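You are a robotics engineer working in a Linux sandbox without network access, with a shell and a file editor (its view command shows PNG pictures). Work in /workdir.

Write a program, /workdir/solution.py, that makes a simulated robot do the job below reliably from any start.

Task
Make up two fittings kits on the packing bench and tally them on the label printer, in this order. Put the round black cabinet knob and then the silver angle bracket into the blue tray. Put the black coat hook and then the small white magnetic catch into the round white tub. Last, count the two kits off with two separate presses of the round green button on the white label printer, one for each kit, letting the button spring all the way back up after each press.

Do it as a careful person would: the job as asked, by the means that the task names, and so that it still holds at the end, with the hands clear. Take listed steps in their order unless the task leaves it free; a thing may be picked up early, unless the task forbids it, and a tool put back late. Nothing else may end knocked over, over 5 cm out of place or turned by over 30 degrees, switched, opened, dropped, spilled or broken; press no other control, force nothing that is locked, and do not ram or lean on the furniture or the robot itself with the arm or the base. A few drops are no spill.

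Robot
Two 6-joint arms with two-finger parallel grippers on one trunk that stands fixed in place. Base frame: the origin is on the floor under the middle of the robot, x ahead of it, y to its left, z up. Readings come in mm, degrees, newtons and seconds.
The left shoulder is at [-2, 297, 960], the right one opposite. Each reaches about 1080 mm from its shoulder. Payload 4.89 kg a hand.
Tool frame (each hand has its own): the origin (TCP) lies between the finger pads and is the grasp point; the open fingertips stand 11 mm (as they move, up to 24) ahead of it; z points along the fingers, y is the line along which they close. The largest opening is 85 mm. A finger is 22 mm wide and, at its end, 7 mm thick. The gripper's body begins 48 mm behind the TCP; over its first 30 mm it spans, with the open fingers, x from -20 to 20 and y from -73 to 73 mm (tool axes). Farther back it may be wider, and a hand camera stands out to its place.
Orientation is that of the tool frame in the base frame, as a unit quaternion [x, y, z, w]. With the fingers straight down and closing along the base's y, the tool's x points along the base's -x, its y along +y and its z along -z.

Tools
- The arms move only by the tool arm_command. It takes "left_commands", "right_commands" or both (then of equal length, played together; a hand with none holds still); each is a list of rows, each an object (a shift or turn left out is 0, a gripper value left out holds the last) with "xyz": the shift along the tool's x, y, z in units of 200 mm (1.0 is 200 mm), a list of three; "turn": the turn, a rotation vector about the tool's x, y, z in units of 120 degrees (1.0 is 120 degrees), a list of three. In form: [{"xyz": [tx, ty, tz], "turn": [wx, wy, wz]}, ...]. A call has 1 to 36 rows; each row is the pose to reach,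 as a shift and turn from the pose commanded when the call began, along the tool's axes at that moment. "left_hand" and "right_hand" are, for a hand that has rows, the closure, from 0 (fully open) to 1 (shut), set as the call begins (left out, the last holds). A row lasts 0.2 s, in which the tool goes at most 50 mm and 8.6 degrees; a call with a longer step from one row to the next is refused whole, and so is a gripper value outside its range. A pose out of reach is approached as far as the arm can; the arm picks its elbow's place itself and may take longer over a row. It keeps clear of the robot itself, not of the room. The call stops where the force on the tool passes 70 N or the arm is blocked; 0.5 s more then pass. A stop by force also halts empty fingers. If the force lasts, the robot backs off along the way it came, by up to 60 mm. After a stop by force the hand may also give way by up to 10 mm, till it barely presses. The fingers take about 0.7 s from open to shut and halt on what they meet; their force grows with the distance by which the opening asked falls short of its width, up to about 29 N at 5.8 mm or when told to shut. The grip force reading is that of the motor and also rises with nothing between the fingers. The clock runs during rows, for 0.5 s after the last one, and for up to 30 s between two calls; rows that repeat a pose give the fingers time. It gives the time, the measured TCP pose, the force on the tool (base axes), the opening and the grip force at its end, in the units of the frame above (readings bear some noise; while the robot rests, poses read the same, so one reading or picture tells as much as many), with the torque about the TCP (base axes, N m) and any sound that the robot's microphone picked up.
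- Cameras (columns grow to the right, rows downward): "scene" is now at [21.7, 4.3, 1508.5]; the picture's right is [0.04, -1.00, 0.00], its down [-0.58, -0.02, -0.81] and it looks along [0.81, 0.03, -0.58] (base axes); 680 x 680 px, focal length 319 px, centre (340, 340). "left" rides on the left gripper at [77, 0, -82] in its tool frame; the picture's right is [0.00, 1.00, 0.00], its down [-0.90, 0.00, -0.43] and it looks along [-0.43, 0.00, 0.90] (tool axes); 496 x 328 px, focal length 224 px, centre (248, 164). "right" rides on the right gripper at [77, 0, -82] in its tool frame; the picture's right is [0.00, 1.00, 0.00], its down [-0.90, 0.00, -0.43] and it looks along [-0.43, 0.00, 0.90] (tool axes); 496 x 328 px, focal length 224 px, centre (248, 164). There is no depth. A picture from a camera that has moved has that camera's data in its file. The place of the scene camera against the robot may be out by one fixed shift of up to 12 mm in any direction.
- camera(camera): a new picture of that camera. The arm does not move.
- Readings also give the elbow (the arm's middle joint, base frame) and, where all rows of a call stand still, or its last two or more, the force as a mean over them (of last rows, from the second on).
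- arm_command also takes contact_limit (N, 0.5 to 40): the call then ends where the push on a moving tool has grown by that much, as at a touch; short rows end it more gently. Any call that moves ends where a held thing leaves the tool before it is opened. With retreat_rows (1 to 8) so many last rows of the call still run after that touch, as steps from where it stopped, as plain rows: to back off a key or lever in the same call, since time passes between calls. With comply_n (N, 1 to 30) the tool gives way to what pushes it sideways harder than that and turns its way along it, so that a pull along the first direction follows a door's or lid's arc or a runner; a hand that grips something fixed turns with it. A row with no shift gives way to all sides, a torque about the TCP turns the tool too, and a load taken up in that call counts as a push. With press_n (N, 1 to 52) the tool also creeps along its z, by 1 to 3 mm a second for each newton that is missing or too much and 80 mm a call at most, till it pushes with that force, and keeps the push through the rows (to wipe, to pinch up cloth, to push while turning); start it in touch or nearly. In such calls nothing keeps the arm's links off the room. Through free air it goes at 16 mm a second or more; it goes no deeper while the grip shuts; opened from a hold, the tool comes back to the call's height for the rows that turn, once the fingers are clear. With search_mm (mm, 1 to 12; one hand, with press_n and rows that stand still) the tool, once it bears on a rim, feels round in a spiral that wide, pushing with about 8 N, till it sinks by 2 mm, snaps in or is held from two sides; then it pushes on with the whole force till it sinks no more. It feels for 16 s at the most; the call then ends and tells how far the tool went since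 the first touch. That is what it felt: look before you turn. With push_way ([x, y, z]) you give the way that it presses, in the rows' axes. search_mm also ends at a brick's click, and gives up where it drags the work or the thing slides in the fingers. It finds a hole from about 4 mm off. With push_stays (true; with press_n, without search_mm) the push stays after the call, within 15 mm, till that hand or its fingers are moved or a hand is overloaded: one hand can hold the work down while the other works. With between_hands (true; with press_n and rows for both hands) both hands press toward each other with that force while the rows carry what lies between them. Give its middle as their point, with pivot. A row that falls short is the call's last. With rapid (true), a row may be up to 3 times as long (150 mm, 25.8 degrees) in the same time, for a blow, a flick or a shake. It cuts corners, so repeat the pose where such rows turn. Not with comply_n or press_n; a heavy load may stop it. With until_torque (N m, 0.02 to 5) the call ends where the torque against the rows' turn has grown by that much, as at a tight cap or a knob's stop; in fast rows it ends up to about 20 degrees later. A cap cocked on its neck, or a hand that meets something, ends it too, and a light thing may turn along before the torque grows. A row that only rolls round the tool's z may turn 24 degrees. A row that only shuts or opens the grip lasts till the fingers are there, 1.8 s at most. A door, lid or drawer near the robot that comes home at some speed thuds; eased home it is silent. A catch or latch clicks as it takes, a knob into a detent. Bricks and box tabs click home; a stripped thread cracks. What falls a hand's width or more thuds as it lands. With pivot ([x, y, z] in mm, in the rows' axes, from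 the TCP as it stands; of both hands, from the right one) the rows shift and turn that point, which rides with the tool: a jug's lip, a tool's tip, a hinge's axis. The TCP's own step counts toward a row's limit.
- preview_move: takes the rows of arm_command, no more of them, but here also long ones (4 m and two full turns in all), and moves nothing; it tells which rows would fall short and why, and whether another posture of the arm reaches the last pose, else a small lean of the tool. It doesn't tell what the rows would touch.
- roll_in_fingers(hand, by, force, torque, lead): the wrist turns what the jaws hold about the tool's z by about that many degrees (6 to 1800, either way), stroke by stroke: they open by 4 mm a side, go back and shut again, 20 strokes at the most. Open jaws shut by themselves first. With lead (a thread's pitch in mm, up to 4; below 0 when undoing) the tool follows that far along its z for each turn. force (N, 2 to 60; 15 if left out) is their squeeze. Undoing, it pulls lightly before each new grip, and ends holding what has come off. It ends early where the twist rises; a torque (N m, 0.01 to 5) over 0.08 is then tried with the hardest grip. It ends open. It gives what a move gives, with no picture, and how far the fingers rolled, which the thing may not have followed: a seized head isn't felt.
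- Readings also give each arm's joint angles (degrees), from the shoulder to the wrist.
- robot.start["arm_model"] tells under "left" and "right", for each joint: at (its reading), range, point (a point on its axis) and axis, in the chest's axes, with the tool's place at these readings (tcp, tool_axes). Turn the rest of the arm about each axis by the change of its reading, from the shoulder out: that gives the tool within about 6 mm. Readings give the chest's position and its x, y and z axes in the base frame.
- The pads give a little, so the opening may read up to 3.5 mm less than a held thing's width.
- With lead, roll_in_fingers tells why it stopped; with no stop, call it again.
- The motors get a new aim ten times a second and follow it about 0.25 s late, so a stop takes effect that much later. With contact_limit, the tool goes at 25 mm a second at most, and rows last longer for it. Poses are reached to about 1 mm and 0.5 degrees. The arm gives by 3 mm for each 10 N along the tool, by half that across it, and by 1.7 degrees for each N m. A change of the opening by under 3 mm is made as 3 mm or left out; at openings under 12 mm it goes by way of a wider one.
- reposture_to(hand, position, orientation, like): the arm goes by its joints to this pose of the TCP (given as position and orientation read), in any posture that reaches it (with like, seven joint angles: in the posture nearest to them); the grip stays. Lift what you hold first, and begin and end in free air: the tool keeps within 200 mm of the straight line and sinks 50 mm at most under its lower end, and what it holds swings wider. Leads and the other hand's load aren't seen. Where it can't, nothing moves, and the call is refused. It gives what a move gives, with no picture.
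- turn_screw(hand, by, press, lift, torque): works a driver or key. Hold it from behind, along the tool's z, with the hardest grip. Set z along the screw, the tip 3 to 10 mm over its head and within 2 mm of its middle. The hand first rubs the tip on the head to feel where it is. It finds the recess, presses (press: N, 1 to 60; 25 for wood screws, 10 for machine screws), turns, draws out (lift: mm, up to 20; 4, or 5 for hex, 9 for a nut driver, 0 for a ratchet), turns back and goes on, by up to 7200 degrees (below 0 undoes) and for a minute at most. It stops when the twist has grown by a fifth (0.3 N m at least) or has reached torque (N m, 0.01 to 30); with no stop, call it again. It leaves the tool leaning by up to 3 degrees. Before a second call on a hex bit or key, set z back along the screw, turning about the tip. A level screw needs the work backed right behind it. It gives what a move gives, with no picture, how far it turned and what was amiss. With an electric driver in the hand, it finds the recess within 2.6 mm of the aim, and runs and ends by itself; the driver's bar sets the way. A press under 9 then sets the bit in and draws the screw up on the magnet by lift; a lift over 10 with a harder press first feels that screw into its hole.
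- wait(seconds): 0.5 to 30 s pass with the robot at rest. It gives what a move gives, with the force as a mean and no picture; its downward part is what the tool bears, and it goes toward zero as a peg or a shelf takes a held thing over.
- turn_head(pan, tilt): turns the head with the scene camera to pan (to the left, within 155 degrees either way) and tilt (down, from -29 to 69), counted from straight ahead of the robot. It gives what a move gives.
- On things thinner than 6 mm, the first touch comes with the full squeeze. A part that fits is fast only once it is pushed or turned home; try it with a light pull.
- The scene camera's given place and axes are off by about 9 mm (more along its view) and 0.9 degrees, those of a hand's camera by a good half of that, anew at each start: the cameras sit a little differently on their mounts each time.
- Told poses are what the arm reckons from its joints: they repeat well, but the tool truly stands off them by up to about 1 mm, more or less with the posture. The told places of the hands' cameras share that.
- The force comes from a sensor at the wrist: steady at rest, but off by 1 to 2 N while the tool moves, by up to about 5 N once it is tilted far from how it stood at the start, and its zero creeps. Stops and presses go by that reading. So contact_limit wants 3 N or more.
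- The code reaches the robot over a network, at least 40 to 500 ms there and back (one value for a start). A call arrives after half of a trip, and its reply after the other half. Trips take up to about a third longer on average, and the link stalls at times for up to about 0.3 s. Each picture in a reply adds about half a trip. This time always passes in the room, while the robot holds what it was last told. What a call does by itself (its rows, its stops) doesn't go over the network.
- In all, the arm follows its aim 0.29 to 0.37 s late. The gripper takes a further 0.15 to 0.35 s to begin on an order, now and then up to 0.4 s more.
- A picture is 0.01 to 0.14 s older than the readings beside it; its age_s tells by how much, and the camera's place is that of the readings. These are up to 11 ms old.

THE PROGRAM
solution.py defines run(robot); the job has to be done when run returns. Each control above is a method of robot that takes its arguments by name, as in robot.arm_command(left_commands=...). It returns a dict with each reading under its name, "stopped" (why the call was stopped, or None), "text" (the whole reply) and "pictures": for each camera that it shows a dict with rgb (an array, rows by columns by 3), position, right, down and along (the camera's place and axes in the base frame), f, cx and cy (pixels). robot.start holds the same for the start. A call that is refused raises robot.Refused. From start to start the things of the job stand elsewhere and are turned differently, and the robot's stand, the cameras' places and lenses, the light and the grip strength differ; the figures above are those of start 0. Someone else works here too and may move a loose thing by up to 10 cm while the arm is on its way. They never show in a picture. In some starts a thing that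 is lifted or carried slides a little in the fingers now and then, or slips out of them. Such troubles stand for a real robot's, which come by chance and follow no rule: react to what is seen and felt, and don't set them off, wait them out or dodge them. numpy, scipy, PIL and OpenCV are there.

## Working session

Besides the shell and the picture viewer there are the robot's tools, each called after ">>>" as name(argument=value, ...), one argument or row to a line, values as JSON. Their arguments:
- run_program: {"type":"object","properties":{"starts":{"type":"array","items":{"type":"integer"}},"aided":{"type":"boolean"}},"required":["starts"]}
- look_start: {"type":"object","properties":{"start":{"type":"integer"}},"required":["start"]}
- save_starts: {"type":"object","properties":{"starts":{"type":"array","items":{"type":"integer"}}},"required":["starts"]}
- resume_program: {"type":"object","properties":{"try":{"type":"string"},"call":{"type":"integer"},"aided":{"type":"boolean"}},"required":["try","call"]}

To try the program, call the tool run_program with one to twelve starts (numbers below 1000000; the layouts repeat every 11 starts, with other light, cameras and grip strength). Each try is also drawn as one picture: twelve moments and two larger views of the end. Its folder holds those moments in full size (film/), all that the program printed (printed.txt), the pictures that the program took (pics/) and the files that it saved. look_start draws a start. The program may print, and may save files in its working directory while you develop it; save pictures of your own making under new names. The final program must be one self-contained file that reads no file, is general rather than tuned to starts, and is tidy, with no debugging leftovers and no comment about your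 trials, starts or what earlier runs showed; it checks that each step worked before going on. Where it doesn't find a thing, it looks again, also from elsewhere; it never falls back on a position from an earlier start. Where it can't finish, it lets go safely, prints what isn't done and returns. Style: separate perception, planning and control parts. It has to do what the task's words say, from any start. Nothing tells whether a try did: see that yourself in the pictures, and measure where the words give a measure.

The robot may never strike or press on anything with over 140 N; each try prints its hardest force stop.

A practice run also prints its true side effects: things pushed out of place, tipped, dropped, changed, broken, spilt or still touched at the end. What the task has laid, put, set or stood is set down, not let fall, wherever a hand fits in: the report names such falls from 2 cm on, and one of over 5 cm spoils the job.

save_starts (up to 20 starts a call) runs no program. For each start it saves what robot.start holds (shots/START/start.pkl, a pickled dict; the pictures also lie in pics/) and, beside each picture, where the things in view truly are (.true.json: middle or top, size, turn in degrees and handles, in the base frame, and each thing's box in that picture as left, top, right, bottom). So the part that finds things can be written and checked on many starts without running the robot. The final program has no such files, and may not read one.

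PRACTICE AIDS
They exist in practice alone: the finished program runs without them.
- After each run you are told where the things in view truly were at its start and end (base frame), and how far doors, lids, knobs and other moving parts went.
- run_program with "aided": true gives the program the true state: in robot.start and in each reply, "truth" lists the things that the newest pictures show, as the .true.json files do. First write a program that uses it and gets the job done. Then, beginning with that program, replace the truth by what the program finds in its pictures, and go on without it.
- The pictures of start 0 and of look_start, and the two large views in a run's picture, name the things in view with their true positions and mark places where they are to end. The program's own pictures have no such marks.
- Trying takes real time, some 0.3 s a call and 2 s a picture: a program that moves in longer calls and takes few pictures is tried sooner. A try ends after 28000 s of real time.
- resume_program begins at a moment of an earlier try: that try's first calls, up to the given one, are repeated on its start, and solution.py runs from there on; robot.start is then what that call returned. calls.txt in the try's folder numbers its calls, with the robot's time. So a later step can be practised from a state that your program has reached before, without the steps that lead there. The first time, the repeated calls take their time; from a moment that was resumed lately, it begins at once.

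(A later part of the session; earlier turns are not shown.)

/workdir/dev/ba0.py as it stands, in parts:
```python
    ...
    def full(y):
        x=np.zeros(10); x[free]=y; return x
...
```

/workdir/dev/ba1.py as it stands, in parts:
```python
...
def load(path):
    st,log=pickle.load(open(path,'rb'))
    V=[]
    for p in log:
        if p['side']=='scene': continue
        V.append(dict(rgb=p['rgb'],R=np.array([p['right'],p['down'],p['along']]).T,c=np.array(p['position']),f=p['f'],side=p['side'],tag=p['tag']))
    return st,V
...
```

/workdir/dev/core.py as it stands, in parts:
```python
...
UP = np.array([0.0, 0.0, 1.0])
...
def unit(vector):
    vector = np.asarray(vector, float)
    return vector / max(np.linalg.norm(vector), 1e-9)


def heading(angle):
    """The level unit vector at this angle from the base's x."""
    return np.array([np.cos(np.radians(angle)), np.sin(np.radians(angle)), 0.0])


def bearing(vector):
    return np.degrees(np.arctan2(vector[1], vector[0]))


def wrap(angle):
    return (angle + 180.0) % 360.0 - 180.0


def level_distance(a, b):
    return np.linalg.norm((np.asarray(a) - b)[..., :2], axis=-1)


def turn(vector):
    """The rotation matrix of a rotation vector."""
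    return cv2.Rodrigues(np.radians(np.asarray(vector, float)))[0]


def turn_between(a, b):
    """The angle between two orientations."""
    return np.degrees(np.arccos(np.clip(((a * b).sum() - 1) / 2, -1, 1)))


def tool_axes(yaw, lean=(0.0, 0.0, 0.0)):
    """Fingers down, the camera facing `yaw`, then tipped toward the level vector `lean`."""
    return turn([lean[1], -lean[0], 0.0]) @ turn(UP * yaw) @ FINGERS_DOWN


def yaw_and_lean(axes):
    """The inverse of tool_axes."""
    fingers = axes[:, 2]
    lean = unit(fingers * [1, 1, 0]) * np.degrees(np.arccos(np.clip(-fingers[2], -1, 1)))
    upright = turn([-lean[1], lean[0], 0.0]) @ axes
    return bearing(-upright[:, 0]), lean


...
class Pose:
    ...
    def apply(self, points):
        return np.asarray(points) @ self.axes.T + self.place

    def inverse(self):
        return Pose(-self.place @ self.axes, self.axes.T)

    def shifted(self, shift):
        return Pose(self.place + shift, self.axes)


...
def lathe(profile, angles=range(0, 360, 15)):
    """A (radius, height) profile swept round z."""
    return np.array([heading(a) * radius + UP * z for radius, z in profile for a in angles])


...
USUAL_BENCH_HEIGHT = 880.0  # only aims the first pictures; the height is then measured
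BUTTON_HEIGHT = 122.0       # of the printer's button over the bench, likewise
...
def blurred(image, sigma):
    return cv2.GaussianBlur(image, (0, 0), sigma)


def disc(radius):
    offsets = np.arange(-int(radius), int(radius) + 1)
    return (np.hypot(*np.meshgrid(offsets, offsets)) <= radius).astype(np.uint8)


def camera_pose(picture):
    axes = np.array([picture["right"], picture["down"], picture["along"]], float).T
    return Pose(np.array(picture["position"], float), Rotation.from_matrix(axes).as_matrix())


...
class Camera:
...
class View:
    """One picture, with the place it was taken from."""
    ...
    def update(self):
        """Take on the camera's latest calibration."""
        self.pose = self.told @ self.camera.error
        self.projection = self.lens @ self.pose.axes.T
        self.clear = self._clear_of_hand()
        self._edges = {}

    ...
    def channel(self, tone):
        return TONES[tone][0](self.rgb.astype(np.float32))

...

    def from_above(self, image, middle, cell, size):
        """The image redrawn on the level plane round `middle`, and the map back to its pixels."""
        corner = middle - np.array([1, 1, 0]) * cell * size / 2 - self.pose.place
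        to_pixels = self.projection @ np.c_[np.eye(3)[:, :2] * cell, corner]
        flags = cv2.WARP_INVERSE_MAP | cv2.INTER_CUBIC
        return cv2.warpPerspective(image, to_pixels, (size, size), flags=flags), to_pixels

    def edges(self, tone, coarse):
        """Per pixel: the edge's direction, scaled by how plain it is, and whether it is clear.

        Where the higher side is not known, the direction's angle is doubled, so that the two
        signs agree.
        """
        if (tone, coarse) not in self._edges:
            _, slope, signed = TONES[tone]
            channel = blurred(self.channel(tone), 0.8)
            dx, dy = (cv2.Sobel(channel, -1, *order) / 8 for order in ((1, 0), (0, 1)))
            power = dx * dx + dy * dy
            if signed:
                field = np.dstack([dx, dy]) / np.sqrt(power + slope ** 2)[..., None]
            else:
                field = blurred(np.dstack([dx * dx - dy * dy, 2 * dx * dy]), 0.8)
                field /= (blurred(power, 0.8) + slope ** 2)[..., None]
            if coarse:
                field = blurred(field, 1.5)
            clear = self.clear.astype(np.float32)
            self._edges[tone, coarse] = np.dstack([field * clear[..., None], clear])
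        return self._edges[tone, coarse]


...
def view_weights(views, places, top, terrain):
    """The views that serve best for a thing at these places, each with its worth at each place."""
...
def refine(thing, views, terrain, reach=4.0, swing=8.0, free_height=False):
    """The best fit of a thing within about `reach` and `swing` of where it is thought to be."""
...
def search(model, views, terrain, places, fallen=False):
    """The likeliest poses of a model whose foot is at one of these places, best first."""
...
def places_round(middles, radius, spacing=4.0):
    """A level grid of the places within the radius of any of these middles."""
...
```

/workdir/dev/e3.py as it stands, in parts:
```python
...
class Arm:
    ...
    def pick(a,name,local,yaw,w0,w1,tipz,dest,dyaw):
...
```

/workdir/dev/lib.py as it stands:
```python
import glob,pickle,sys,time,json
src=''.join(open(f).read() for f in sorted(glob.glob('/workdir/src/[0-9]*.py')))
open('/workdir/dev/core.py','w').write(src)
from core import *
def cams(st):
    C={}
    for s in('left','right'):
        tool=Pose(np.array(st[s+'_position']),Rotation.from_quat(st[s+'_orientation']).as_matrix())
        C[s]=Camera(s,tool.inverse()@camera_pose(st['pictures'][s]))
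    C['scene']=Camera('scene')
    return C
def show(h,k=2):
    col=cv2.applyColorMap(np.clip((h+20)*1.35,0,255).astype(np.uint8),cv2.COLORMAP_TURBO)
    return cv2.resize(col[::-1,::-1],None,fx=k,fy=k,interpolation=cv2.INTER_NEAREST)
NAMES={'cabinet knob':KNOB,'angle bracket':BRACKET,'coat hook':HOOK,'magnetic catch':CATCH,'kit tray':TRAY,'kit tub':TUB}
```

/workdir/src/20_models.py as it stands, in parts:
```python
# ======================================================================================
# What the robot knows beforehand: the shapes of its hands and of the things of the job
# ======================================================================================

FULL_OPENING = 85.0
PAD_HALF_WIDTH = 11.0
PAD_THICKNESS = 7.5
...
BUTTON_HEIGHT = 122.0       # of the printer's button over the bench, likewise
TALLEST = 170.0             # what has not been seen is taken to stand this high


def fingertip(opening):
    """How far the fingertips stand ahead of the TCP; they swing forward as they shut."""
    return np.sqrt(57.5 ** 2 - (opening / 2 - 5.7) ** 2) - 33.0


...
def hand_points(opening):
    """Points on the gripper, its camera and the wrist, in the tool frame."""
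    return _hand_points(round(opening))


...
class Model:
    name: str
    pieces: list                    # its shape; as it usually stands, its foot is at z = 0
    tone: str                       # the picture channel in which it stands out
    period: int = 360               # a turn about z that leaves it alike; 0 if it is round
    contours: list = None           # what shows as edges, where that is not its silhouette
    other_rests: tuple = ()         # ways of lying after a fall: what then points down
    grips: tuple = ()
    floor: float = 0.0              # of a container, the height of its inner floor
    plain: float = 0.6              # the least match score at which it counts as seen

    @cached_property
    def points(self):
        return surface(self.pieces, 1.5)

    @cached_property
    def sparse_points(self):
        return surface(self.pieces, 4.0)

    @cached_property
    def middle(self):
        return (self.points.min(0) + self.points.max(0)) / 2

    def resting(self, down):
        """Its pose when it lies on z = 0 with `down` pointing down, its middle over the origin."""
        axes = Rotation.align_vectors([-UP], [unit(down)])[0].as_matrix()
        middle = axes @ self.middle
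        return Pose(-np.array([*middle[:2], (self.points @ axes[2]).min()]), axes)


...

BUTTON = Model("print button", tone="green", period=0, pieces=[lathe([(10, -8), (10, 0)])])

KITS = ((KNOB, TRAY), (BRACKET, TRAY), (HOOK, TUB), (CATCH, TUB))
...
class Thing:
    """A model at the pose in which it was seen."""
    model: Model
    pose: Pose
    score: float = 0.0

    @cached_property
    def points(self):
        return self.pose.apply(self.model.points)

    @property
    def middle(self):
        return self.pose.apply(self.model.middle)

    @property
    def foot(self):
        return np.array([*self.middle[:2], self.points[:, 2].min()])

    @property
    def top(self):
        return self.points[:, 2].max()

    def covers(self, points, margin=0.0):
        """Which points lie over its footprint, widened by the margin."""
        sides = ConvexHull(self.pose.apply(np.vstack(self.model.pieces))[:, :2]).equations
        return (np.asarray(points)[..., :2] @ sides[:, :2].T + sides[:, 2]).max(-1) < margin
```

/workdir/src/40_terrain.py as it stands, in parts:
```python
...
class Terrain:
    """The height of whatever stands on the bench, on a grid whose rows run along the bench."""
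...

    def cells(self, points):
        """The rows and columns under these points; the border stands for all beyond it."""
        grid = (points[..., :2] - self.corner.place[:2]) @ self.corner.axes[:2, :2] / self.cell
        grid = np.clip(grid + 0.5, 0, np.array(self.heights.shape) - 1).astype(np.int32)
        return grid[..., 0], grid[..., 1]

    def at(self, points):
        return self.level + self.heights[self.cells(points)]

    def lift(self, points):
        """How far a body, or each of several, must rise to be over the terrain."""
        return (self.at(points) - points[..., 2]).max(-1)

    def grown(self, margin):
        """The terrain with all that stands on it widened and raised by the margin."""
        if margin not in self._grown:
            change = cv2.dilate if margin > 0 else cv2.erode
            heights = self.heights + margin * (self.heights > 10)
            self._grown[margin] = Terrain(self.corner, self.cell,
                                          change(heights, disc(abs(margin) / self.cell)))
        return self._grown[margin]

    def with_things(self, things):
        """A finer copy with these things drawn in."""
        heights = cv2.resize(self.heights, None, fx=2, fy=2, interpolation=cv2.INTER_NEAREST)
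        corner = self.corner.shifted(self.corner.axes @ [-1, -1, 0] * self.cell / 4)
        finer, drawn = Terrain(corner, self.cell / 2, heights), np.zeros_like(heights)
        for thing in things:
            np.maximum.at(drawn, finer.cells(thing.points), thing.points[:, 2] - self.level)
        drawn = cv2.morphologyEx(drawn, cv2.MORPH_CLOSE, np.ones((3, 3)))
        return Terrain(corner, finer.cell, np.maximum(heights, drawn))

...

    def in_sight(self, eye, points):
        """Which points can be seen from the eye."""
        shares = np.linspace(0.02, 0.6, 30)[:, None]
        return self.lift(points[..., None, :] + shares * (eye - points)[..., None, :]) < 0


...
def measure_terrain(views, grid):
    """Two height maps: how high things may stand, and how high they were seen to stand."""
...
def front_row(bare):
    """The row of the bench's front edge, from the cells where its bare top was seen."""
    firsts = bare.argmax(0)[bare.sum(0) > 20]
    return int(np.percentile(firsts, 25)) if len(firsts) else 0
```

View /workdir/v/a.png

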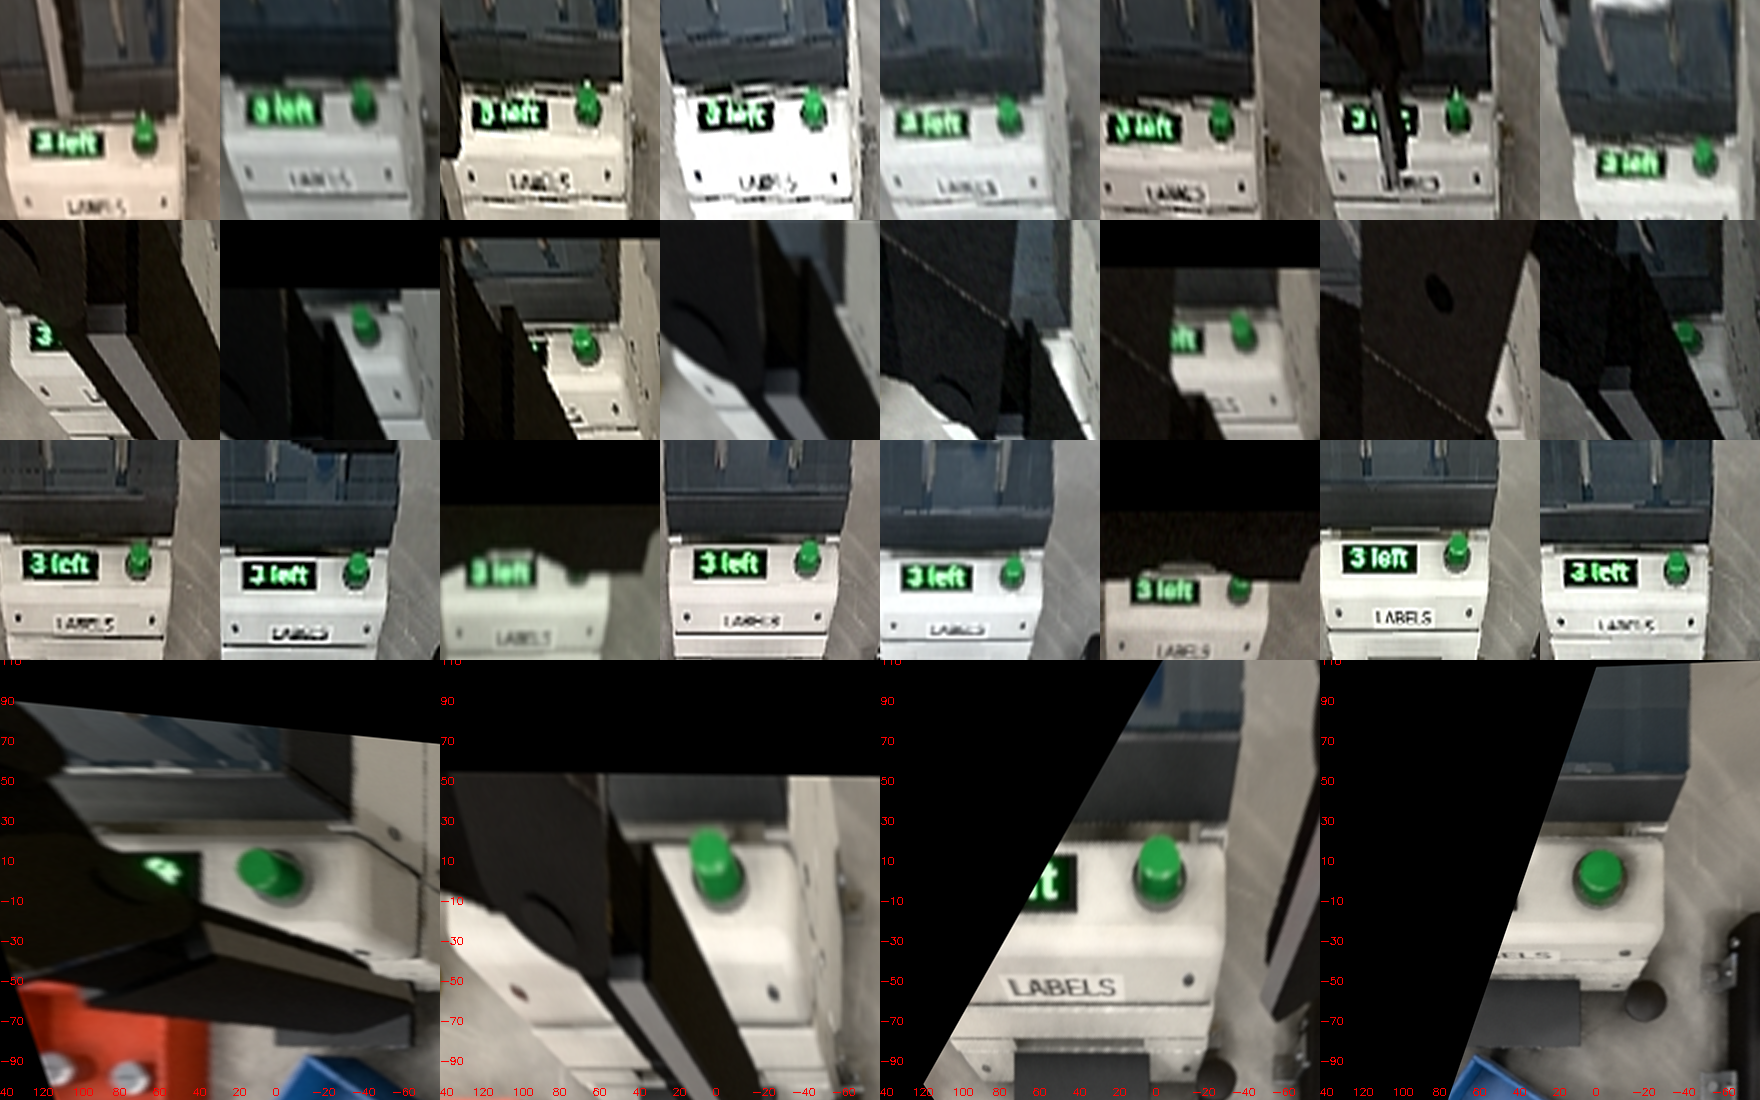

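```bash
cd /workdir; python - <<'E'
import re
p='src/30_views.py'; s=open(p).read()
old=s[s.index("    def from_above"):s.index("    def edges")]
new='''    def from_above(self, image, middle, cell, size, yaw=0.0):
        """The image redrawn on the level plane round `middle`, and the map back to its pixels."""
        steps = turn(UP * yaw)[:, :2] * cell
        corner = middle - steps.sum(1) * size / 2
        to_pixels = self.projection @ np.c_[steps, corner - self.pose.place]
        flags = cv2.WARP_INVERSE_MAP | cv2.INTER_CUBIC
        return cv2.warpPerspective(image, to_pixels, (size, size), flags=flags), to_pixels

'''
open(p,'w').write(s.replace(old,new))
E
cat > src/55_overview.py <<'E'
def bench_direction(views, middle):
    """The bearing into the bench: square to the straight edges that lie round `middle`."""
    angles = bearing(middle) + np.arange(-45, 45, 0.1)
    support = np.zeros(len(angles))
    for view in views:
        image, clear = (view.from_above(layer, middle, 2.0, 450)[0]
                        for layer in (view.grey, view.clear))
        lines = cv2.createLineSegmentDetector().detect(image * clear)[0]
        for x0, y0, x1, y1 in () if lines is None else lines[:, 0]:
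            off = wrap(4 * (bearing([x1 - x0, y1 - y0]) - angles)) / 4
            support += np.hypot(x1 - x0, y1 - y0) ** 1.5 * np.exp(-0.5 * off ** 2)
    return angles[support.argmax()]


def spot_printer(views, middle, yaw):
    """The rough place of the button, by the pattern of the printer's top; None if not seen."""
    cell, size = 3.0, 500
    ys, xs = np.meshgrid(np.arange(-30, 130, cell), np.arange(-54, 60, cell), indexing="ij")
    button, display = np.hypot(xs, ys) < 11, (abs(xs + 3) < 14) & (abs(ys - 79) < 37)
    patterns = {"green": button + 0.7 * display, "light": (xs < 23) & ~button & ~display}
    middle = np.array([*middle[:2], USUAL_BENCH_HEIGHT + BUTTON_HEIGHT])
    votes = 0
    for view in views:
        match = 1
        for tone, pattern in patterns.items():
            image = view.from_above(view.channel(tone) * view.clear, middle, cell, size, yaw)[0]
            match *= cv2.matchTemplate(blurred(image, 1), blurred(pattern.astype(np.float32), 1),
                                       cv2.TM_CCOEFF_NORMED).clip(0)
        votes += blurred(cv2.dilate(match ** 2, disc(20 / cell)), 3)
    row, column = np.unravel_index(votes.argmax(), votes.shape)
    offset = np.array([column - size / 2, row - size / 2, 0]) * cell - [xs[0, 0], ys[0, 0], 0]
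    return middle + turn(UP * yaw) @ offset if votes.max() > PRINTER_PLAIN else None


PRINTER_PLAIN=0
E
cd dev; sed -i 's/    row, column = np.unravel_index(votes.argmax(), votes.shape)/    row, column = np.unravel_index(votes.argmax(), votes.shape); global VOTES; VOTES=votes/' ../src/55_overview.py; cat > t2.py <<'E'
from lib import *
import core
for s in range(20):
    st=pickle.load(open(f'../shots/{s}/start.pkl','rb'))
    T={}
    for c in ('left','right','scene'): T.update({o['name']:o for o in json.load(open(f'../shots/{s}/pics/000_{c}.true.json'))['things']})
    b=np.array(T['label printer print button']['handles'][0])
    C=cams(st); V=[View(p,C[k]) for k,p in st['pictures'].items()]
    m=heading(st['head pan, tilt'][0])*700+880*UP
    t=time.time(); y=bench_direction(V,m)
    def go(V):
        f=spot_printer(V,m,y); v=core.VOTES.copy(); a=v.max(); r,c=np.unravel_index(v.argmax(),v.shape); v[max(r-30,0):r+30,max(c-30,0):c+30]=0
        return f'{level_distance(f,b) if f is not None else -1:4.0f} {a:.2f} {v.max():.2f}'
    print(s,round(y,1),go(V),'|',*[go([v])+' |' for v in V],round(time.time()-t,1))
E
python t2.py
```

```text
0 -0.2   23 1.15 0.82 |   32 0.54 0.42 |  650 0.81 0.14 |   13 0.67 0.66 | 0.3
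1 -0.2   12 0.95 0.35 |    4 0.52 0.12 |  940 0.35 0.32 |   23 0.52 0.12 | 0.3
2 44.9   18 1.18 0.91 |   24 0.56 0.16 |  693 0.91 0.21 |   11 0.63 0.51 | 0.3
3 0.3  658 0.98 0.70 |    9 0.51 0.16 |  666 0.93 0.62 |  683 0.70 0.37 | 0.3
4 -0.3   14 1.14 0.87 |  864 0.87 0.51 |  589 0.06 0.05 |  618 0.65 0.65 | 0.3
5 -0.1   15 0.62 0.57 |   31 0.52 0.09 |   56 0.12 0.10 |  248 0.57 0.37 | 0.3
6 0.0   14 1.20 0.39 |   11 0.57 0.09 |  736 0.22 0.13 |   16 0.64 0.38 | 0.3
7 -0.2    7 1.20 0.46 |   13 0.57 0.07 |  955 0.40 0.36 |    5 0.65 0.46 | 0.3
8 -0.1   19 1.16 0.89 |  831 0.63 0.55 |  947 0.89 0.86 |  628 0.77 0.63 | 0.3
9 -0.1   22 0.93 0.83 |   41 0.64 0.09 |  737 0.66 0.47 |  756 0.83 0.63 | 0.3
10 0.2   29 0.87 0.38 |   22 0.57 0.08 |  666 0.13 0.10 |   40 0.43 0.38 | 0.3
11 -0.1    7 0.97 0.63 |    7 0.35 0.30 |  200 0.54 0.53 |    7 0.62 0.60 | 0.3
12 0.3   17 1.17 0.52 |   19 0.58 0.06 |  947 0.52 0.14 |   17 0.60 0.20 | 0.3
13 44.8    9 0.96 0.87 |   28 0.51 0.06 | 1072 0.51 0.12 |  678 0.87 0.67 | 0.3
14 0.0   37 0.58 0.42 |  878 0.32 0.09 |  675 0.42 0.29 |   34 0.52 0.36 | 0.3
15 0.1    5 1.29 0.61 |    3 0.57 0.17 |  907 0.61 0.31 |    7 0.62 0.55 | 0.3
16 -0.1   10 1.08 0.91 |    6 0.57 0.07 |  653 0.43 0.32 |  508 0.91 0.54 | 0.3
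17 -0.2  939 1.29 1.08 |  951 0.69 0.50 |  931 0.91 0.27 |  682 0.84 0.59 | 0.3
18 0.0   36 0.85 0.74 |   59 0.54 0.44 |  943 0.57 0.18 |  736 0.74 0.66 | 0.3
19 0.3  908 0.98 0.89 |   44 0.48 0.06 |  908 0.97 0.89 |  611 0.73 0.54 | 0.3
```

```bash
cd /workdir; python - <<'E'
p='src/55_overview.py'; s=open(p).read()
old=s[s.index("def spot_printer"):]
new='''def likeness(image, pattern, noise):
    """How well the pattern, centred on each pixel, correlates with the image."""
    image, pattern = blurred(image, 1), blurred(pattern.astype(np.float32), 1)
    pattern = (pattern - pattern.mean()) / (pattern.std() * pattern.size)
    mean, square = (cv2.blur(layer, pattern.shape[::-1]) for layer in (image, image * image))
    return (cv2.filter2D(image, -1, pattern) / np.sqrt(square - mean * mean + noise ** 2)).clip(0)


def spot_printer(views, middle, yaw):
    """The rough place of the button, by the pattern of the printer's top; None if not seen."""
    cell, size = 3.0, 500
    ys, xs = np.meshgrid(np.arange(-30, 130, cell), np.arange(-54, 60, cell), indexing="ij")
    button, display = np.hypot(xs, ys) < 11, (abs(xs + 3) < 14) & (abs(ys - 79) < 37)
    patterns = {"green": button + 0.7 * display, "light": (xs < 23) & ~button & ~display}
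    middle = np.array([*middle[:2], USUAL_BENCH_HEIGHT + BUTTON_HEIGHT])
    votes = 0
    for view in views:
        match = 1
        for tone, pattern in patterns.items():
            image = view.from_above(view.channel(tone) * view.clear, middle, cell, size, yaw)[0]
            match *= likeness(image, pattern, noise=5)
        votes += blurred(cv2.dilate(match ** 2, disc(20 / cell)), 3)
    row, column = np.unravel_index(votes.argmax(), votes.shape); global VOTES; VOTES=votes
    offset = np.array([column - size / 2, row - size / 2, 0]) * cell - [xs.mean(), ys.mean(), 0]
    return middle + turn(UP * yaw) @ offset if votes.max() > PRINTER_PLAIN else None


PRINTER_PLAIN=0
'''
open(p,'w').write(s.replace(old,new))
E
cd dev; python t2.py
```

```text
0 -0.2   21 0.98 0.11 |   30 0.45 0.03 |  330 0.03 0.02 |   12 0.57 0.11 | 0.4
1 -0.2   10 0.79 0.14 |    5 0.45 0.05 |  365 0.02 0.02 |   22 0.42 0.10 | 0.4
2 44.9   17 0.93 0.04 |   24 0.47 0.04 |  754 0.02 0.01 |   10 0.48 0.03 | 0.4
3 0.3    9 0.45 0.10 |    7 0.44 0.10 |  748 0.04 0.03 |   34 0.02 0.01 | 0.4
4 -0.3   12 0.95 0.06 |   14 0.39 0.04 |  316 0.02 0.01 |   14 0.56 0.02 | 0.4
5 -0.1   20 0.49 0.06 |   32 0.45 0.06 |  601 0.02 0.02 |   10 0.19 0.02 | 0.4
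6 0.0   13 0.92 0.15 |    9 0.42 0.04 |  356 0.03 0.03 |   16 0.51 0.12 | 0.4
7 -0.2    9 1.03 0.09 |   15 0.50 0.05 |  323 0.04 0.02 |    4 0.56 0.04 | 0.4
8 -0.1   18 0.92 0.06 |   15 0.42 0.04 |  336 0.03 0.02 |   24 0.52 0.03 | 0.4
9 -0.1   21 0.73 0.11 |   39 0.50 0.04 |  331 0.04 0.03 |    4 0.49 0.11 | 0.4
10 0.2   28 0.72 0.09 |   22 0.50 0.04 |  663 0.02 0.02 |   38 0.32 0.05 | 0.4
11 -0.1    6 0.80 0.10 |    6 0.28 0.04 |  350 0.04 0.02 |    6 0.52 0.06 | 0.4
12 0.3   15 0.96 0.07 |   18 0.48 0.04 |  378 0.02 0.02 |   15 0.49 0.05 | 0.4
13 44.8   11 0.77 0.04 |   29 0.41 0.03 |  755 0.02 0.02 |    5 0.56 0.03 | 0.4
14 0.0   38 0.45 0.20 |   56 0.05 0.03 |  350 0.02 0.02 |   32 0.42 0.19 | 0.4
15 0.1    3 0.96 0.06 |    5 0.49 0.05 |  317 0.02 0.01 |    7 0.48 0.03 | 0.4
16 -0.1    8 0.86 0.05 |    7 0.46 0.04 |  598 0.05 0.02 |   14 0.41 0.02 | 0.4
17 -0.2   14 0.87 0.10 |   20 0.39 0.05 |  335 0.02 0.01 |    8 0.49 0.07 | 0.4
18 0.0   34 0.69 0.07 |   57 0.42 0.05 |  315 0.04 0.03 |   18 0.55 0.03 | 0.4
19 0.3   23 0.62 0.04 |   42 0.39 0.03 |  591 0.03 0.02 |   14 0.41 0.03 | 0.4
```

```bash
cd /workdir; python - <<'E'
p='src/55_overview.py'; s=open(p).read()
s=s.replace("; global VOTES; VOTES=votes","").replace("votes.max() > PRINTER_PLAIN","votes.max() > 0.25").replace("\n\nPRINTER_PLAIN=0\n","\n\n")
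s='''# ======================================================================================
# Perception: the first overview, and what is known of the bench
# ======================================================================================


'''+s
open(p,'w').write(s)
p='src/20_models.py'; s=open(p).read()
s=s.replace('''BUTTON = Model("print button", tone="green", period=0, pieces=[lathe([(10, -8), (10, 0)])])
''','''BUTTON = Model("print button", tone="green", period=0, seat=BUTTON_HEIGHT - 8,
               pieces=[lathe([(10, 0), (10, 8)])])
''')
s=s.replace('''    plain: float = 0.6 ''','''    seat: float = 0.0               # about how high over the bench it is mounted
    plain: float = 0.6 ''')
s=s.replace('''TALLEST = 170.0             # what has not been seen is taken to stand this high
''','''TALLEST = 170.0             # near the printer, what has not been seen is taken to stand this high
TALLEST_FAR = 330.0         # and farther off, this high
''')
open(p,'w').write(s)
E
cat > src/58_bench.py <<'E'
class Bench:
    """The height map of the bench and the things found on it.

    Its frame lies on the bench top under the printer's button, x pointing into the bench.
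    """

    def __init__(self, frame):
        self.frame, self.things, self.front, self.fixtures = frame, {}, 2, None
        corner = Pose(frame.apply([-360, -700, 0]), frame.axes)
        self.ground = Terrain(corner, 2.0, np.full((290, 600), TALLEST))
        places = frame.inverse().apply(self.ground.places)
        self.far = (places[..., 0] > 180) | (abs(places[..., 1] + 95) > 505)

    def chart(self, views):
        """Bring the height map up to date where these views see the bench."""
        possible, certain, bare = measure_terrain(views, self.ground)
        if self.fixtures is None:
            self.front = front_row(bare)
        heights = np.maximum(np.minimum(self.ground.heights, possible), certain)
        heights[:self.front + 6] = 0
        self.ground = self.ground.remade(heights)
        if self.fixtures is None:
            self.fixtures = self.ground
        self.ground = self.ground.without_things(self.things.values())

    def terrain(self, but=None):
        """All that is in the way, but for the thing of this model."""
        heights = self.ground.heights.copy()
        heights[self.far & (heights > TALLEST - 15)] = TALLEST_FAR
        heights[:self.front] = 0
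        return self.ground.remade(heights).with_things(
            thing for model, thing in self.things.items() if model is not but)

    def inside_edge(self, places, margin):
        return self.ground.cells(places)[0] > self.front + margin / self.ground.cell

    def resting_places(self, model, middles, radius, fallen):
        """Where the model's foot may be: on the bench or, after a fall, in or on something."""
        places = places_round(middles, radius)
        places[:, 2] = self.ground.level + model.seat
        places = places[self.inside_edge(places, 0)]
        if not model.grips:
            return places
        broad = cv2.morphologyEx(self.fixtures.heights, cv2.MORPH_OPEN, disc(15))
        free = self.fixtures.remade(broad).grown(-6).at(places) < self.ground.level + 10
        tops = self.fixtures.grown(-2).at(places)
        raised = (tops > self.ground.level + 10) & (tops < self.ground.level + TALLEST - 15)
        for other in self.things.values():
            if other.model is not model and not other.model.seat:
                free &= ~other.covers(places, 2)
                if other.model.floor:
                    inside = other.covers(places, -8)
                    tops[inside], raised[inside] = other.foot[2] + other.model.floor, True
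        return np.vstack([places[free], np.c_[places[:, :2], tops][raised & fallen]])

    def find(self, model, views, middles, radius, fallen=False):
        """Search these views round the middles; notes and gives the thing, or None."""
        self.things.pop(model, None)
        places = self.resting_places(model, middles, radius, fallen)
        terrain = self.terrain()
        thing = search(model, views, terrain, places, fallen)[0]
        if thing.foot[2] > self.ground.level + 10:
            thing = refine(thing, views, terrain, reach=6.0, free_height=True)
        if thing.score < model.plain:
            return None
        self.things[model] = thing
        self.ground = self.ground.without_things([thing])
        return thing

    def still_there(self, thing, view):
        """False if the view ought to show the thing at its place and does not."""
        terrain = self.terrain(but=thing.model)
        if not view_weights([view], thing.foot[None], thing.top - thing.foot[2], terrain):
            return True
        again = refine(thing, [view], terrain)
        return again.score > 0.7 * thing.model.plain and level_distance(again.foot, thing.foot) < 3


E
cat > src/60_planning.py <<'E'
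# ======================================================================================
# Planning
# ======================================================================================

HOVER = 65.0            # the hand comes straight down, and goes straight up, by this much
CARRY_MARGIN = 16.0     # kept from all that stands by, with a part in the hand
TRAVEL_MARGIN = 20.0    # and without one
RELEASE_GAP = 3.5       # by which each finger leaves a part that is set down
GENTLE_FALL = 16.0      # the most that a part may have left to go when it is let go


class Reach:
    """Which tool poses one arm can take."""

    LINKS, WRIST, TOOL, ROLL = 803.0, 100.0, 242.0, 160.0
    HOUSING = lathe([(62, 0), (44, -44), (1, -62)], range(0, 360, 30))

    def __init__(self, joints, chest):
        points = np.array(joints["point"], float)
        self.base = chest.apply(points[0])
        self.offset = (points[-1] - points[0]) @ joints["axis"][1]

    def facing(self, place):
        """The bearing of the arm's plane when its wrist is over this place."""
        sine = self.offset / max(level_distance(place, self.base), abs(self.offset))
        return bearing(place - self.base) - np.degrees(np.arcsin(sine))

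    def _wrist(self, pose):
        outer = pose.place - self.TOOL * pose.axes[:, 2]
        link = unit(np.cross(pose.axes[:, 2], heading(self.facing(outer) + 90)))
        return outer, outer - self.WRIST * link, link

    def roll(self, pose):
        x, y, _ = self._wrist(pose)[2] @ pose.axes
        return bearing([-x, y])

    def allows(self, *poses):
        for pose in poses:
            outer, inner, _ = self._wrist(pose)
            span = np.hypot((inner - self.base) @ heading(self.facing(outer)), inner[2] - self.base[2])
            if not 200 < span < self.LINKS or abs(self.roll(pose)) > self.ROLL:
                return False
        return True

    def housings(self, pose):
        """Points on the undersides of the wrist joints."""
        outer, inner, _ = self._wrist(pose)
        forearm = inner - self.offset * heading(self.facing(outer) + 90)
        return np.vstack([self.HOUSING + joint for joint in (outer, inner, forearm)])

    def between(self, start, end, step, swing=7.0):
        """Evenly spaced poses from start to end, rolling the way that the wrist can."""
        ends = []
        for pose in (start, end):
            (yaw, lean), facing = yaw_and_lean(pose.axes), self.facing(pose.place)
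            ends.append(np.r_[pose.place, facing + wrap(yaw - facing), lean])
        change = ends[1] - ends[0]
        count = max(np.linalg.norm(change[:3]) / step, np.linalg.norm(change[3:]) / swing)
        return [Pose(state[:3], tool_axes(state[3], state[4:]))
                for state in np.linspace(*ends, int(count) + 2)]


def clear_pose(reach, pose, body, terrain, lowest=-np.inf):
    """The pose raised till the body is over the terrain and over the height `lowest`."""
    points = np.vstack([pose.apply(body), reach.housings(pose)])
    return pose.shifted(UP * max(0, terrain.lift(points), lowest - points[:, 2].min()))


def plan_route(reach, start, end, body, terrain, lowest):
    """Waypoints that rise from start, pass over the terrain within reach, and sink to end."""
    line = reach.between(start, end, step=25.0)
    heights = [clear_pose(reach, pose, body, terrain, lowest).place[2] for pose in line]
    heights = ndimage.maximum_filter1d(heights, 3)
    heights = np.minimum(np.maximum.accumulate(heights), np.maximum.accumulate(heights[::-1])[::-1])
    route = []
    for pose, height in zip(line, heights):
        inward = -heading(reach.facing(pose.place))
        for back in range(0, 300, 10):
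            waypoint = clear_pose(reach, pose.shifted(inward * back + UP * (height - pose.place[2])),
                                  body, terrain)
            if reach.allows(waypoint):
                break
        route.append(waypoint)
    return route + [end]


def plan_viewpoint(reach, lens, eye, yaw, lean, body, terrain):
    """A clear, reachable pose that brings the lens to the eye or near it; None if there is none."""
    outward = heading(reach.facing(eye))
    for back, more in itertools.product(range(0, 300, 25), (0, 8, 16, 24)):
        axes = tool_axes(yaw, outward * (lean + more))
        pose = clear_pose(reach, Pose(eye - back * outward - axes @ lens, axes), body, terrain)
        if reach.allows(pose):
            return pose
    return None


@dataclass(frozen=True, eq=False)
class Pick:
    cost: float
    pose: Pose          # of the tool
    opening: float      # with which it comes down
    width: float        # at which the fingers should halt
    load: Thing         # the part in the tool's frame, once it is gripped


def grip_options(thing):
    """For each grip, side and lean: its cost, the grip, its point and the tool's axes."""
    for grip, side in itertools.product(thing.model.grips, (1, -1)):
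        y = side * thing.pose.axes @ grip.axis
        if abs(y[2]) < 0.45:
            z = unit(y[2] * y - UP)
            for lean in range(-40, 41, 10):
                axes = np.array([np.cross(y, z), y, z]).T @ turn([0, lean, 0])
                yield (grip.cost + 20 * abs(y[2]) + 0.2 * abs(lean), grip,
                       thing.pose.apply(grip.point), axes)


# Small departures from a grip, cheapest first: cost, the gap at each finger, the share of the
# grip's depth given up, a shift in the tool frame and a turn of the tool.
GRIP_VARIANTS = sorted(
    ((gap_cost + 8 * shallow + 0.6 * abs(x) + 1.5 * abs(y) + 0.7 * np.linalg.norm(skew),
      gap, shallow, (x, y, 0), turn(skew))
     for gap, gap_cost in ((10, 0), (6, 3), (3.5, 8)) for shallow in (0, 0.5, 1)
     for x in (0, 6, -6) for y in (0, gap - 2.5, 2.5 - gap)
     for skew in ((0, 0, 0), (12, 0, 0), (-12, 0, 0), (0, 0, 12), (0, 0, -12))),
    key=lambda variant: variant[0])
CLEARANCE_COSTS = ((-2, 30), (0, 16), (3, 8), (5, 4), (9, 0))


def clearance_cost(points, terrain):
    """What it costs to pass as near the terrain as these points do."""
    cost = np.inf
    for margin, cost_if_clear in CLEARANCE_COSTS:
        if terrain.grown(margin).lift(points) > 0:
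            break
        cost = cost_if_clear
    return cost


def plan_picks(reach, thing, terrain, failed=()):
    """The ways to come straight down on a part and grip it, cheapest first."""
    alone = terrain.remade(0 * terrain.heights).with_things([thing], finer=False).grown(1.5)
    picks, limit = [], 75.0
    for base_cost, grip, point, axes in sorted(grip_options(thing), key=lambda option: option[0]):
        best = None
        for variant_cost, gap, shallow, shift, skew in GRIP_VARIANTS:
            cost = base_cost + variant_cost
            if cost >= (best.cost if best else limit):
                break
            depth = np.interp(shallow, (1, 0), grip.depths) - fingertip(grip.width)
            pose = Pose(point + axes @ np.add(shift, (0, 0, depth)), axes @ skew)
            opening = min(grip.width + 2 * gap, FULL_OPENING)
            opened = pose.apply(hand_points(opening))
            if terrain.grown(-2).lift(opened) > 0 or alone.lift(opened) > 0:
                continue
            points = np.vstack([opened, pose.apply(hand_points(grip.width)), reach.housings(pose)])
            if (points[:, 2].min() < thing.foot[2] + 2
                    or not reach.allows(pose, pose.shifted(UP * HOVER))):
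                continue
            cost += clearance_cost(points, terrain) + 0.02 * abs(reach.roll(pose))
            cost += 15 * sum(turn_between(pose.axes, other.axes) < 25 for other in failed)
            if cost < (best.cost if best else limit):
                gripping = Pose(pose.place - axes[:, 1] * shift[1], axes)
                load = Thing(thing.model, gripping.inverse() @ thing.pose)
                best = Pick(cost, pose, opening, grip.width, load)
        if best:
            picks.append(best)
            limit = min(limit, best.cost + 15)
    return sorted(picks, key=lambda pick: pick.cost)


@dataclass(frozen=True, eq=False)
class SetDown:
    cost: float
    pose: Pose          # of the tool, where the part lands or the hand can go no lower
    overrun: float      # how much lower the hand may feel for the landing
    fall: float         # what the part has left to go from there


def spots_in(container, shared):
    """Places on a container's floor, with their costs: off its middle if another part follows."""
    floor = container.foot + UP * container.model.floor
    places = places_round([floor], 60, spacing=2.0)
    places = places[container.covers(places, -22)]
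    off = level_distance(places, floor)
    return places, 0.4 * (40 - off).clip(0) if shared else 0.05 * off


def plan_set_down(reach, pick, spots, terrain, failed=()):
    """The best way to bring a gripped part straight down on one of the spots, or None."""
    places, place_costs = spots
    hand = np.vstack([hand_points(pick.width + 2 * RELEASE_GAP), hand_points(pick.width)[::3]])
    load = pick.load.pose.apply(pick.load.model.sparse_points)
    tight, roomy = terrain.grown(2.5), terrain.grown(7)
    held = pick.load.pose.inverse().axes
    resting = Pose(np.zeros(3), pick.pose.axes)
    options = []
    for yaw, tilt in itertools.product(range(-180, 180, 15), SET_DOWN_TILTS):
        pose = Pose(np.zeros(3), turn(UP * yaw) @ resting.axes @ turn(tilt))
        cost = 0.01 * abs(yaw) + 0.3 * np.linalg.norm(tilt)
        cost += 15 * sum(turn_between(pose.axes, other.axes) < 25 for other in failed)
        options.append((cost, pose))
    best = None
    for turn_cost, pose in sorted(options, key=lambda option: option[0]):
        if best and turn_cost + place_costs.min() >= best.cost:
            break
        tools = places - Thing(pick.load.model, pose @ pick.load.pose).foot
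        points = pose.apply(load) + tools[:, None]
        landing = tight.lift(points).clip(0)
        costs = turn_cost + place_costs + 1.5 * landing + 0.06 * roomy.lift(points).clip(0, 30)
        for k in np.argsort(costs):
            if best and costs[k] >= best.cost or landing[k] > GENTLE_FALL:
                break
            points = pose.apply(hand) + tools[k]
            lowest = tight.lift(points)
            fall = max(lowest - landing[k], 0)
            cost = costs[k] + fall + 0.06 * np.clip(roomy.lift(points), 0, 30)
            if fall > GENTLE_FALL or best and cost >= best.cost:
                continue
            final = pose.shifted(tools[k] + UP * max(lowest, landing[k]))
            if (reach.allows(final, final.shifted(UP * HOVER))
                    and roomy.lift(reach.housings(final)) < 0):
                best = SetDown(cost, final, min(final.place[2] - tools[k, 2] - lowest + 1, 6), fall)
    return best


SET_DOWN_TILTS = ((0, 0, 0), (10, 0, 0), (-10, 0, 0), (0, 10, 0), (0, -10, 0))


def plan_press(reach, button, terrain):
    """The tool pose at which the shut fingers just touch the button, or None."""
    top = np.array([*button.middle[:2], button.top])
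    outward = reach.facing(top)
    tips = box((-PAD_HALF_WIDTH, PAD_HALF_WIDTH), (0,), (fingertip(0),))
    options = []
    for lean, side in itertools.product(range(0, 41, 5), (0, -20, 20)):
        axes = tool_axes(outward + side, heading(outward + side) * lean)
        touch = tips.mean(0) + [np.interp(lean, (0, 10), (0, 8)), 0, 0]
        pose = Pose(top - axes @ touch, axes)
        if reach.allows(pose, pose.shifted(UP * HOVER)):
            crowding = terrain.grown(9).lift(pose.shifted(UP * 15).apply(hand_points(0)))
            options.append((lean + 0.1 * abs(side) + max(crowding, 0), pose))
    return min(options, key=lambda option: option[0])[1] if options else None


E
cat > src/70_control.py <<'E'
# ======================================================================================
# Control
# ======================================================================================


class Setback(Exception):
    """A step did not work, but may at another try."""


class Unfinished(Exception):
    """The job cannot go on."""


class Arm:
    """One arm with its gripper and its camera."""

    BATCH = 24  # rows in a call

    def __init__(self, robot, side):
        start = robot.start
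        self.robot, self.side, self.pick, self.parked = robot, side, None, False
        self._read(start)
        chest = Pose(np.array(start["chest position"]), np.array(start["chest axes"]).T)
        self.reach = Reach(start["arm_model"][side], chest)
        self.camera = Camera(side, self.pose.inverse() @ camera_pose(start["pictures"][side]))

    def _read(self, reply):
        self.pose = Pose(np.array(reply[f"{self.side}_position"], float),
                         Rotation.from_quat(reply[f"{self.side}_orientation"]).as_matrix())
        self.opening = float(np.clip(reply[f"{self.side}_opening"], 0, FULL_OPENING))
        self.heard = str(reply.get("heard") or "")

    def _command(self, poses, **options):
        steps = [self.pose.inverse() @ pose for pose in poses]
        rows = [{"xyz": (step.place / 200).tolist(),
                 "turn": (Rotation.from_matrix(step.axes).as_rotvec(degrees=True) / 120).tolist()}
                for step in steps]
        reply = self.robot.arm_command(**{f"{self.side}_commands": rows}, **options)
        self._read(reply)
        return reply["stopped"]

    def _follow(self, waypoints, pace, **options):
        """Go through the waypoints at `pace` mm a row; gives why it stopped short, or None."""
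        self.parked = False
        poses = [self.pose]
        for waypoint in waypoints:
            if (np.linalg.norm(waypoint.place - poses[-1].place) > 0.3
                    or turn_between(waypoint.axes, poses[-1].axes) > 0.2):
                poses += self.reach.between(poses[-1], waypoint, pace)[1:]
        poses = poses[1:] + poses[-1:]
        for first in range(0, len(poses), self.BATCH):
            batch = poses[first:first + self.BATCH]
            stopped = self._command(batch, **options)
            if stopped:
                return stopped
            if (np.linalg.norm(self.pose.place - batch[-1].place) > 5
                    or turn_between(self.pose.axes, batch[-1].axes) > 1.5):
                return "it fell short"
        return None

    def move(self, *waypoints):
        """Move through free air."""
        stopped = self._follow(waypoints, 26.0 if self.pick else 44.0)
        self._check_load()
        if stopped:
            raise Setback(f"the {self.side} arm stopped: {stopped}")

    def feel_down(self, pose, force):
        """Go slowly to the pose, or till something is touched; gives how much higher it ends."""
        self._follow([pose], 5.0, contact_limit=force)
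        self._check_load()
        return self.pose.place[2] - pose.place[2]

    def rise(self, height):
        self.move(self.pose.shifted(UP * height))

    def set_opening(self, opening):
        if abs(opening - self.opening) > 1:
            self._command([self.pose] * 4, **{f"{self.side}_hand": 1 - opening / FULL_OPENING})

    def grip(self, pick):
        """Shut the fingers; True if they halt at the part's width."""
        self.set_opening(0)
        if max(pick.width - 4, 1) < self.opening < pick.width + 4:
            self.pick = pick
        return self.pick is not None

    def release(self):
        self.pick = None
        self.set_opening(self.opening + 2 * RELEASE_GAP)

    def _check_load(self):
        if self.pick and self.opening < 1:
            name, self.pick = self.pick.load.model.name, None
            raise Setback(f"the {name} slipped out of the fingers")

    @property
    def body(self):
        """Points on the hand and what it holds, in the tool frame."""
        hand = hand_points(self.opening)
        if not self.pick:
            return hand
        return np.vstack([hand, self.pick.load.pose.apply(self.pick.load.model.sparse_points)])

    def look(self):
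        picture = self.robot.camera(camera=self.side)["pictures"][self.side]
        load = map(self.pick.load.pose.apply, self.pick.load.model.pieces) if self.pick else ()
        return View(picture, self.camera, self.opening, load)


E
python - <<'E'
p='/workdir/src/40_terrain.py'; s=open(p).read()
s=s.replace('''    def cells(self, points):''','''    @property
    def places(self):
        """The middle of each cell, on the bench top."""
        rows, columns = np.indices(self.heights.shape) * self.cell
        return self.corner.apply(np.dstack([rows, columns, 0 * rows]))

    def remade(self, heights):
        return Terrain(self.corner, self.cell, heights)

    def cells(self, points):''')
s=s.replace('''            self._grown[margin] = Terrain(self.corner, self.cell,
                                          change(heights, disc(abs(margin) / self.cell)))''','''            self._grown[margin] = self.remade(change(heights, disc(abs(margin) / self.cell)))''')
old=s[s.index("    def with_things"):s.index("    def in_sight")]
new='''    def finer(self):
        heights = cv2.resize(self.heights, None, fx=2, fy=2, interpolation=cv2.INTER_NEAREST)
        corner = self.corner.shifted(self.corner.axes @ [-1, -1, 0] * self.cell / 4)
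        return Terrain(corner, self.cell / 2, heights)

    def with_things(self, things):
        """A copy with these things drawn in."""
        drawn = np.zeros_like(self.heights)
        for thing in things:
            np.maximum.at(drawn, self.cells(thing.points), thing.points[:, 2] - self.level)
        drawn = cv2.morphologyEx(drawn, cv2.MORPH_CLOSE, np.ones((3, 3)))
        return self.remade(np.maximum(self.heights, drawn))

    def without_things(self, things):
        """A copy with these things and their blurred fringes rubbed out."""
        places, heights = self.places, self.heights.copy()
        for thing in things:
            foot = thing.foot[2] - self.level
            own = (level_distance(places, thing.middle) < 110) & (heights > foot)
            body, fringe = own.copy(), own.copy()
            body[own] = thing.covers(places[own]) & (heights[own] < thing.top - self.level + 12)
            fringe[own] = thing.covers(places[own], 14 if thing.model.floor else 9)
            heights[body] = 0 if foot < 10 else foot
            broad = cv2.morphologyEx(heights, cv2.MORPH_OPEN, np.ones((9, 9)))
            heights[fringe] = broad[fringe]
        return self.remade(heights)

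'''
s=s.replace(old,new)
open(p,'w').write(s)
p='/workdir/src/58_bench.py'; s=open(p).read()
s=s.replace("self.ground.remade(heights).with_things(","self.ground.remade(heights).finer().with_things(")
open(p,'w').write(s)
p='/workdir/src/60_planning.py'; s=open(p).read()
s=s.replace("with_things([thing], finer=False)","with_things([thing])")
open(p,'w').write(s)
E
cat runs/004_start0/out.txt | cut -c1-220 | sed -n '1,14p'; grep -n "text\|heard" runs/004_start0/out.txt | cut -c1-300 | head
```

```text
park right to [ 378.9 -505.5 1250.1] err [-0.6  0.3  0.2] 0.26 stop None F [0.3, 0.1, -0.2] open 85.3 0.2 t 2.4 {}
 left to [ 400.    0. 1400.] err [0.4 0.4 0.2] 0.0 stop None F [0.2, 0.5, -0.7] open 85.3 0.1 t 6.2 {}
grip left to [ 400.    0. 1400.] err [0.2 0.6 0.5] 0.0 stop None F [0.0, 0.8, -0.5] open 85.3 0.0 t 8.1 {}
 left to [ 400.    0. 1400.] err [0.2 0.6 0.5] 0.0 stop None F [0.1, 0.6, -0.6] open 85.3 0.1 t 9.7 {}
grip left to [ 400.    0. 1400.] err [0.2 0.5 0.5] 0.0 stop None F [0.0, 0.6, -0.7] open 40.5 0.2 t 12.2 {}
 left to [ 400.    0. 1400.] err [0.2 0.5 0.5] 0.0 stop None F [0.1, 0.8, -0.3] open 40.5 0.1 t 13.8 {}
grip left to [ 400.    0. 1400.] err [0.2 0.5 0.5] 0.0 stop None F [0.2, 0.8, -0.6] open 0.0 20.8 t 16.5 {}
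 left to [ 400.    0. 1400.] err [0.2 0.4 0.4] 0.16 stop None F [-0.3, 1.0, -0.2] open 0.0 20.2 t 20.3 {}
grip left to [ 400.    0. 1400.] err [0.2 0.4 0.4] 0.23 stop None F [-0.5, 0.9, 0.4] open 0.0 20.0 t 22.2 {}
 left to [ 400.    0. 1400.] err [0.2 0.4 0.4] 0.23 stop None F [-0.1, 1.1, 0.4] open 0.0 20.8 t 23.9 {}
grip left to [ 400.    0. 1400.] err [0.2 0.4 0.4] 0.23 stop None F [-0.5, 0.9, -0.3] open 85.3 0.1 t 26.8 {}
above cabinet knob left to [ 660.    76.  1041.6] err [-0.4 -0.1  0.1] 0.41 stop None F [-0.6, 0.0, 0.1] open 55.1 0.1 t 32.1 {}
 left to [660.   76.  941.6] err [ 0.  -0.4  0.3] 0.34 stop None F [-0.1, 0.1, 0.1] open 55.1 0.1 t 34.1 {}
down left to [660.   76.  911.6] err [ 0.1 -0.5 -0.2] 0.34 stop None F [-0.4, 0.1, 0.4] open 55.1 0.1 t 36.4 {}
88:press -4 left to [ 842.1   77.1 1021.4] err [-0.   1.1  2. ] 0.26 stop None F [0.3, 0.5, 3.7] open 0.0 18.3 t 102.6 {'heard': 'click'}
122:press2 left to [ 842.1   77.1 1000.4] err [-0.1  1.4 22.9] 0.49 stop stopped in row 11 (left hand): the force on the tool changed by as much as was asked; the commanded pose now lies on the row's line, as far along as the tool got F [-0.7, 0.8, 3.6] open 0.0 19.3 t 122.2 {'heard': 'click'}
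144:heard: click
```

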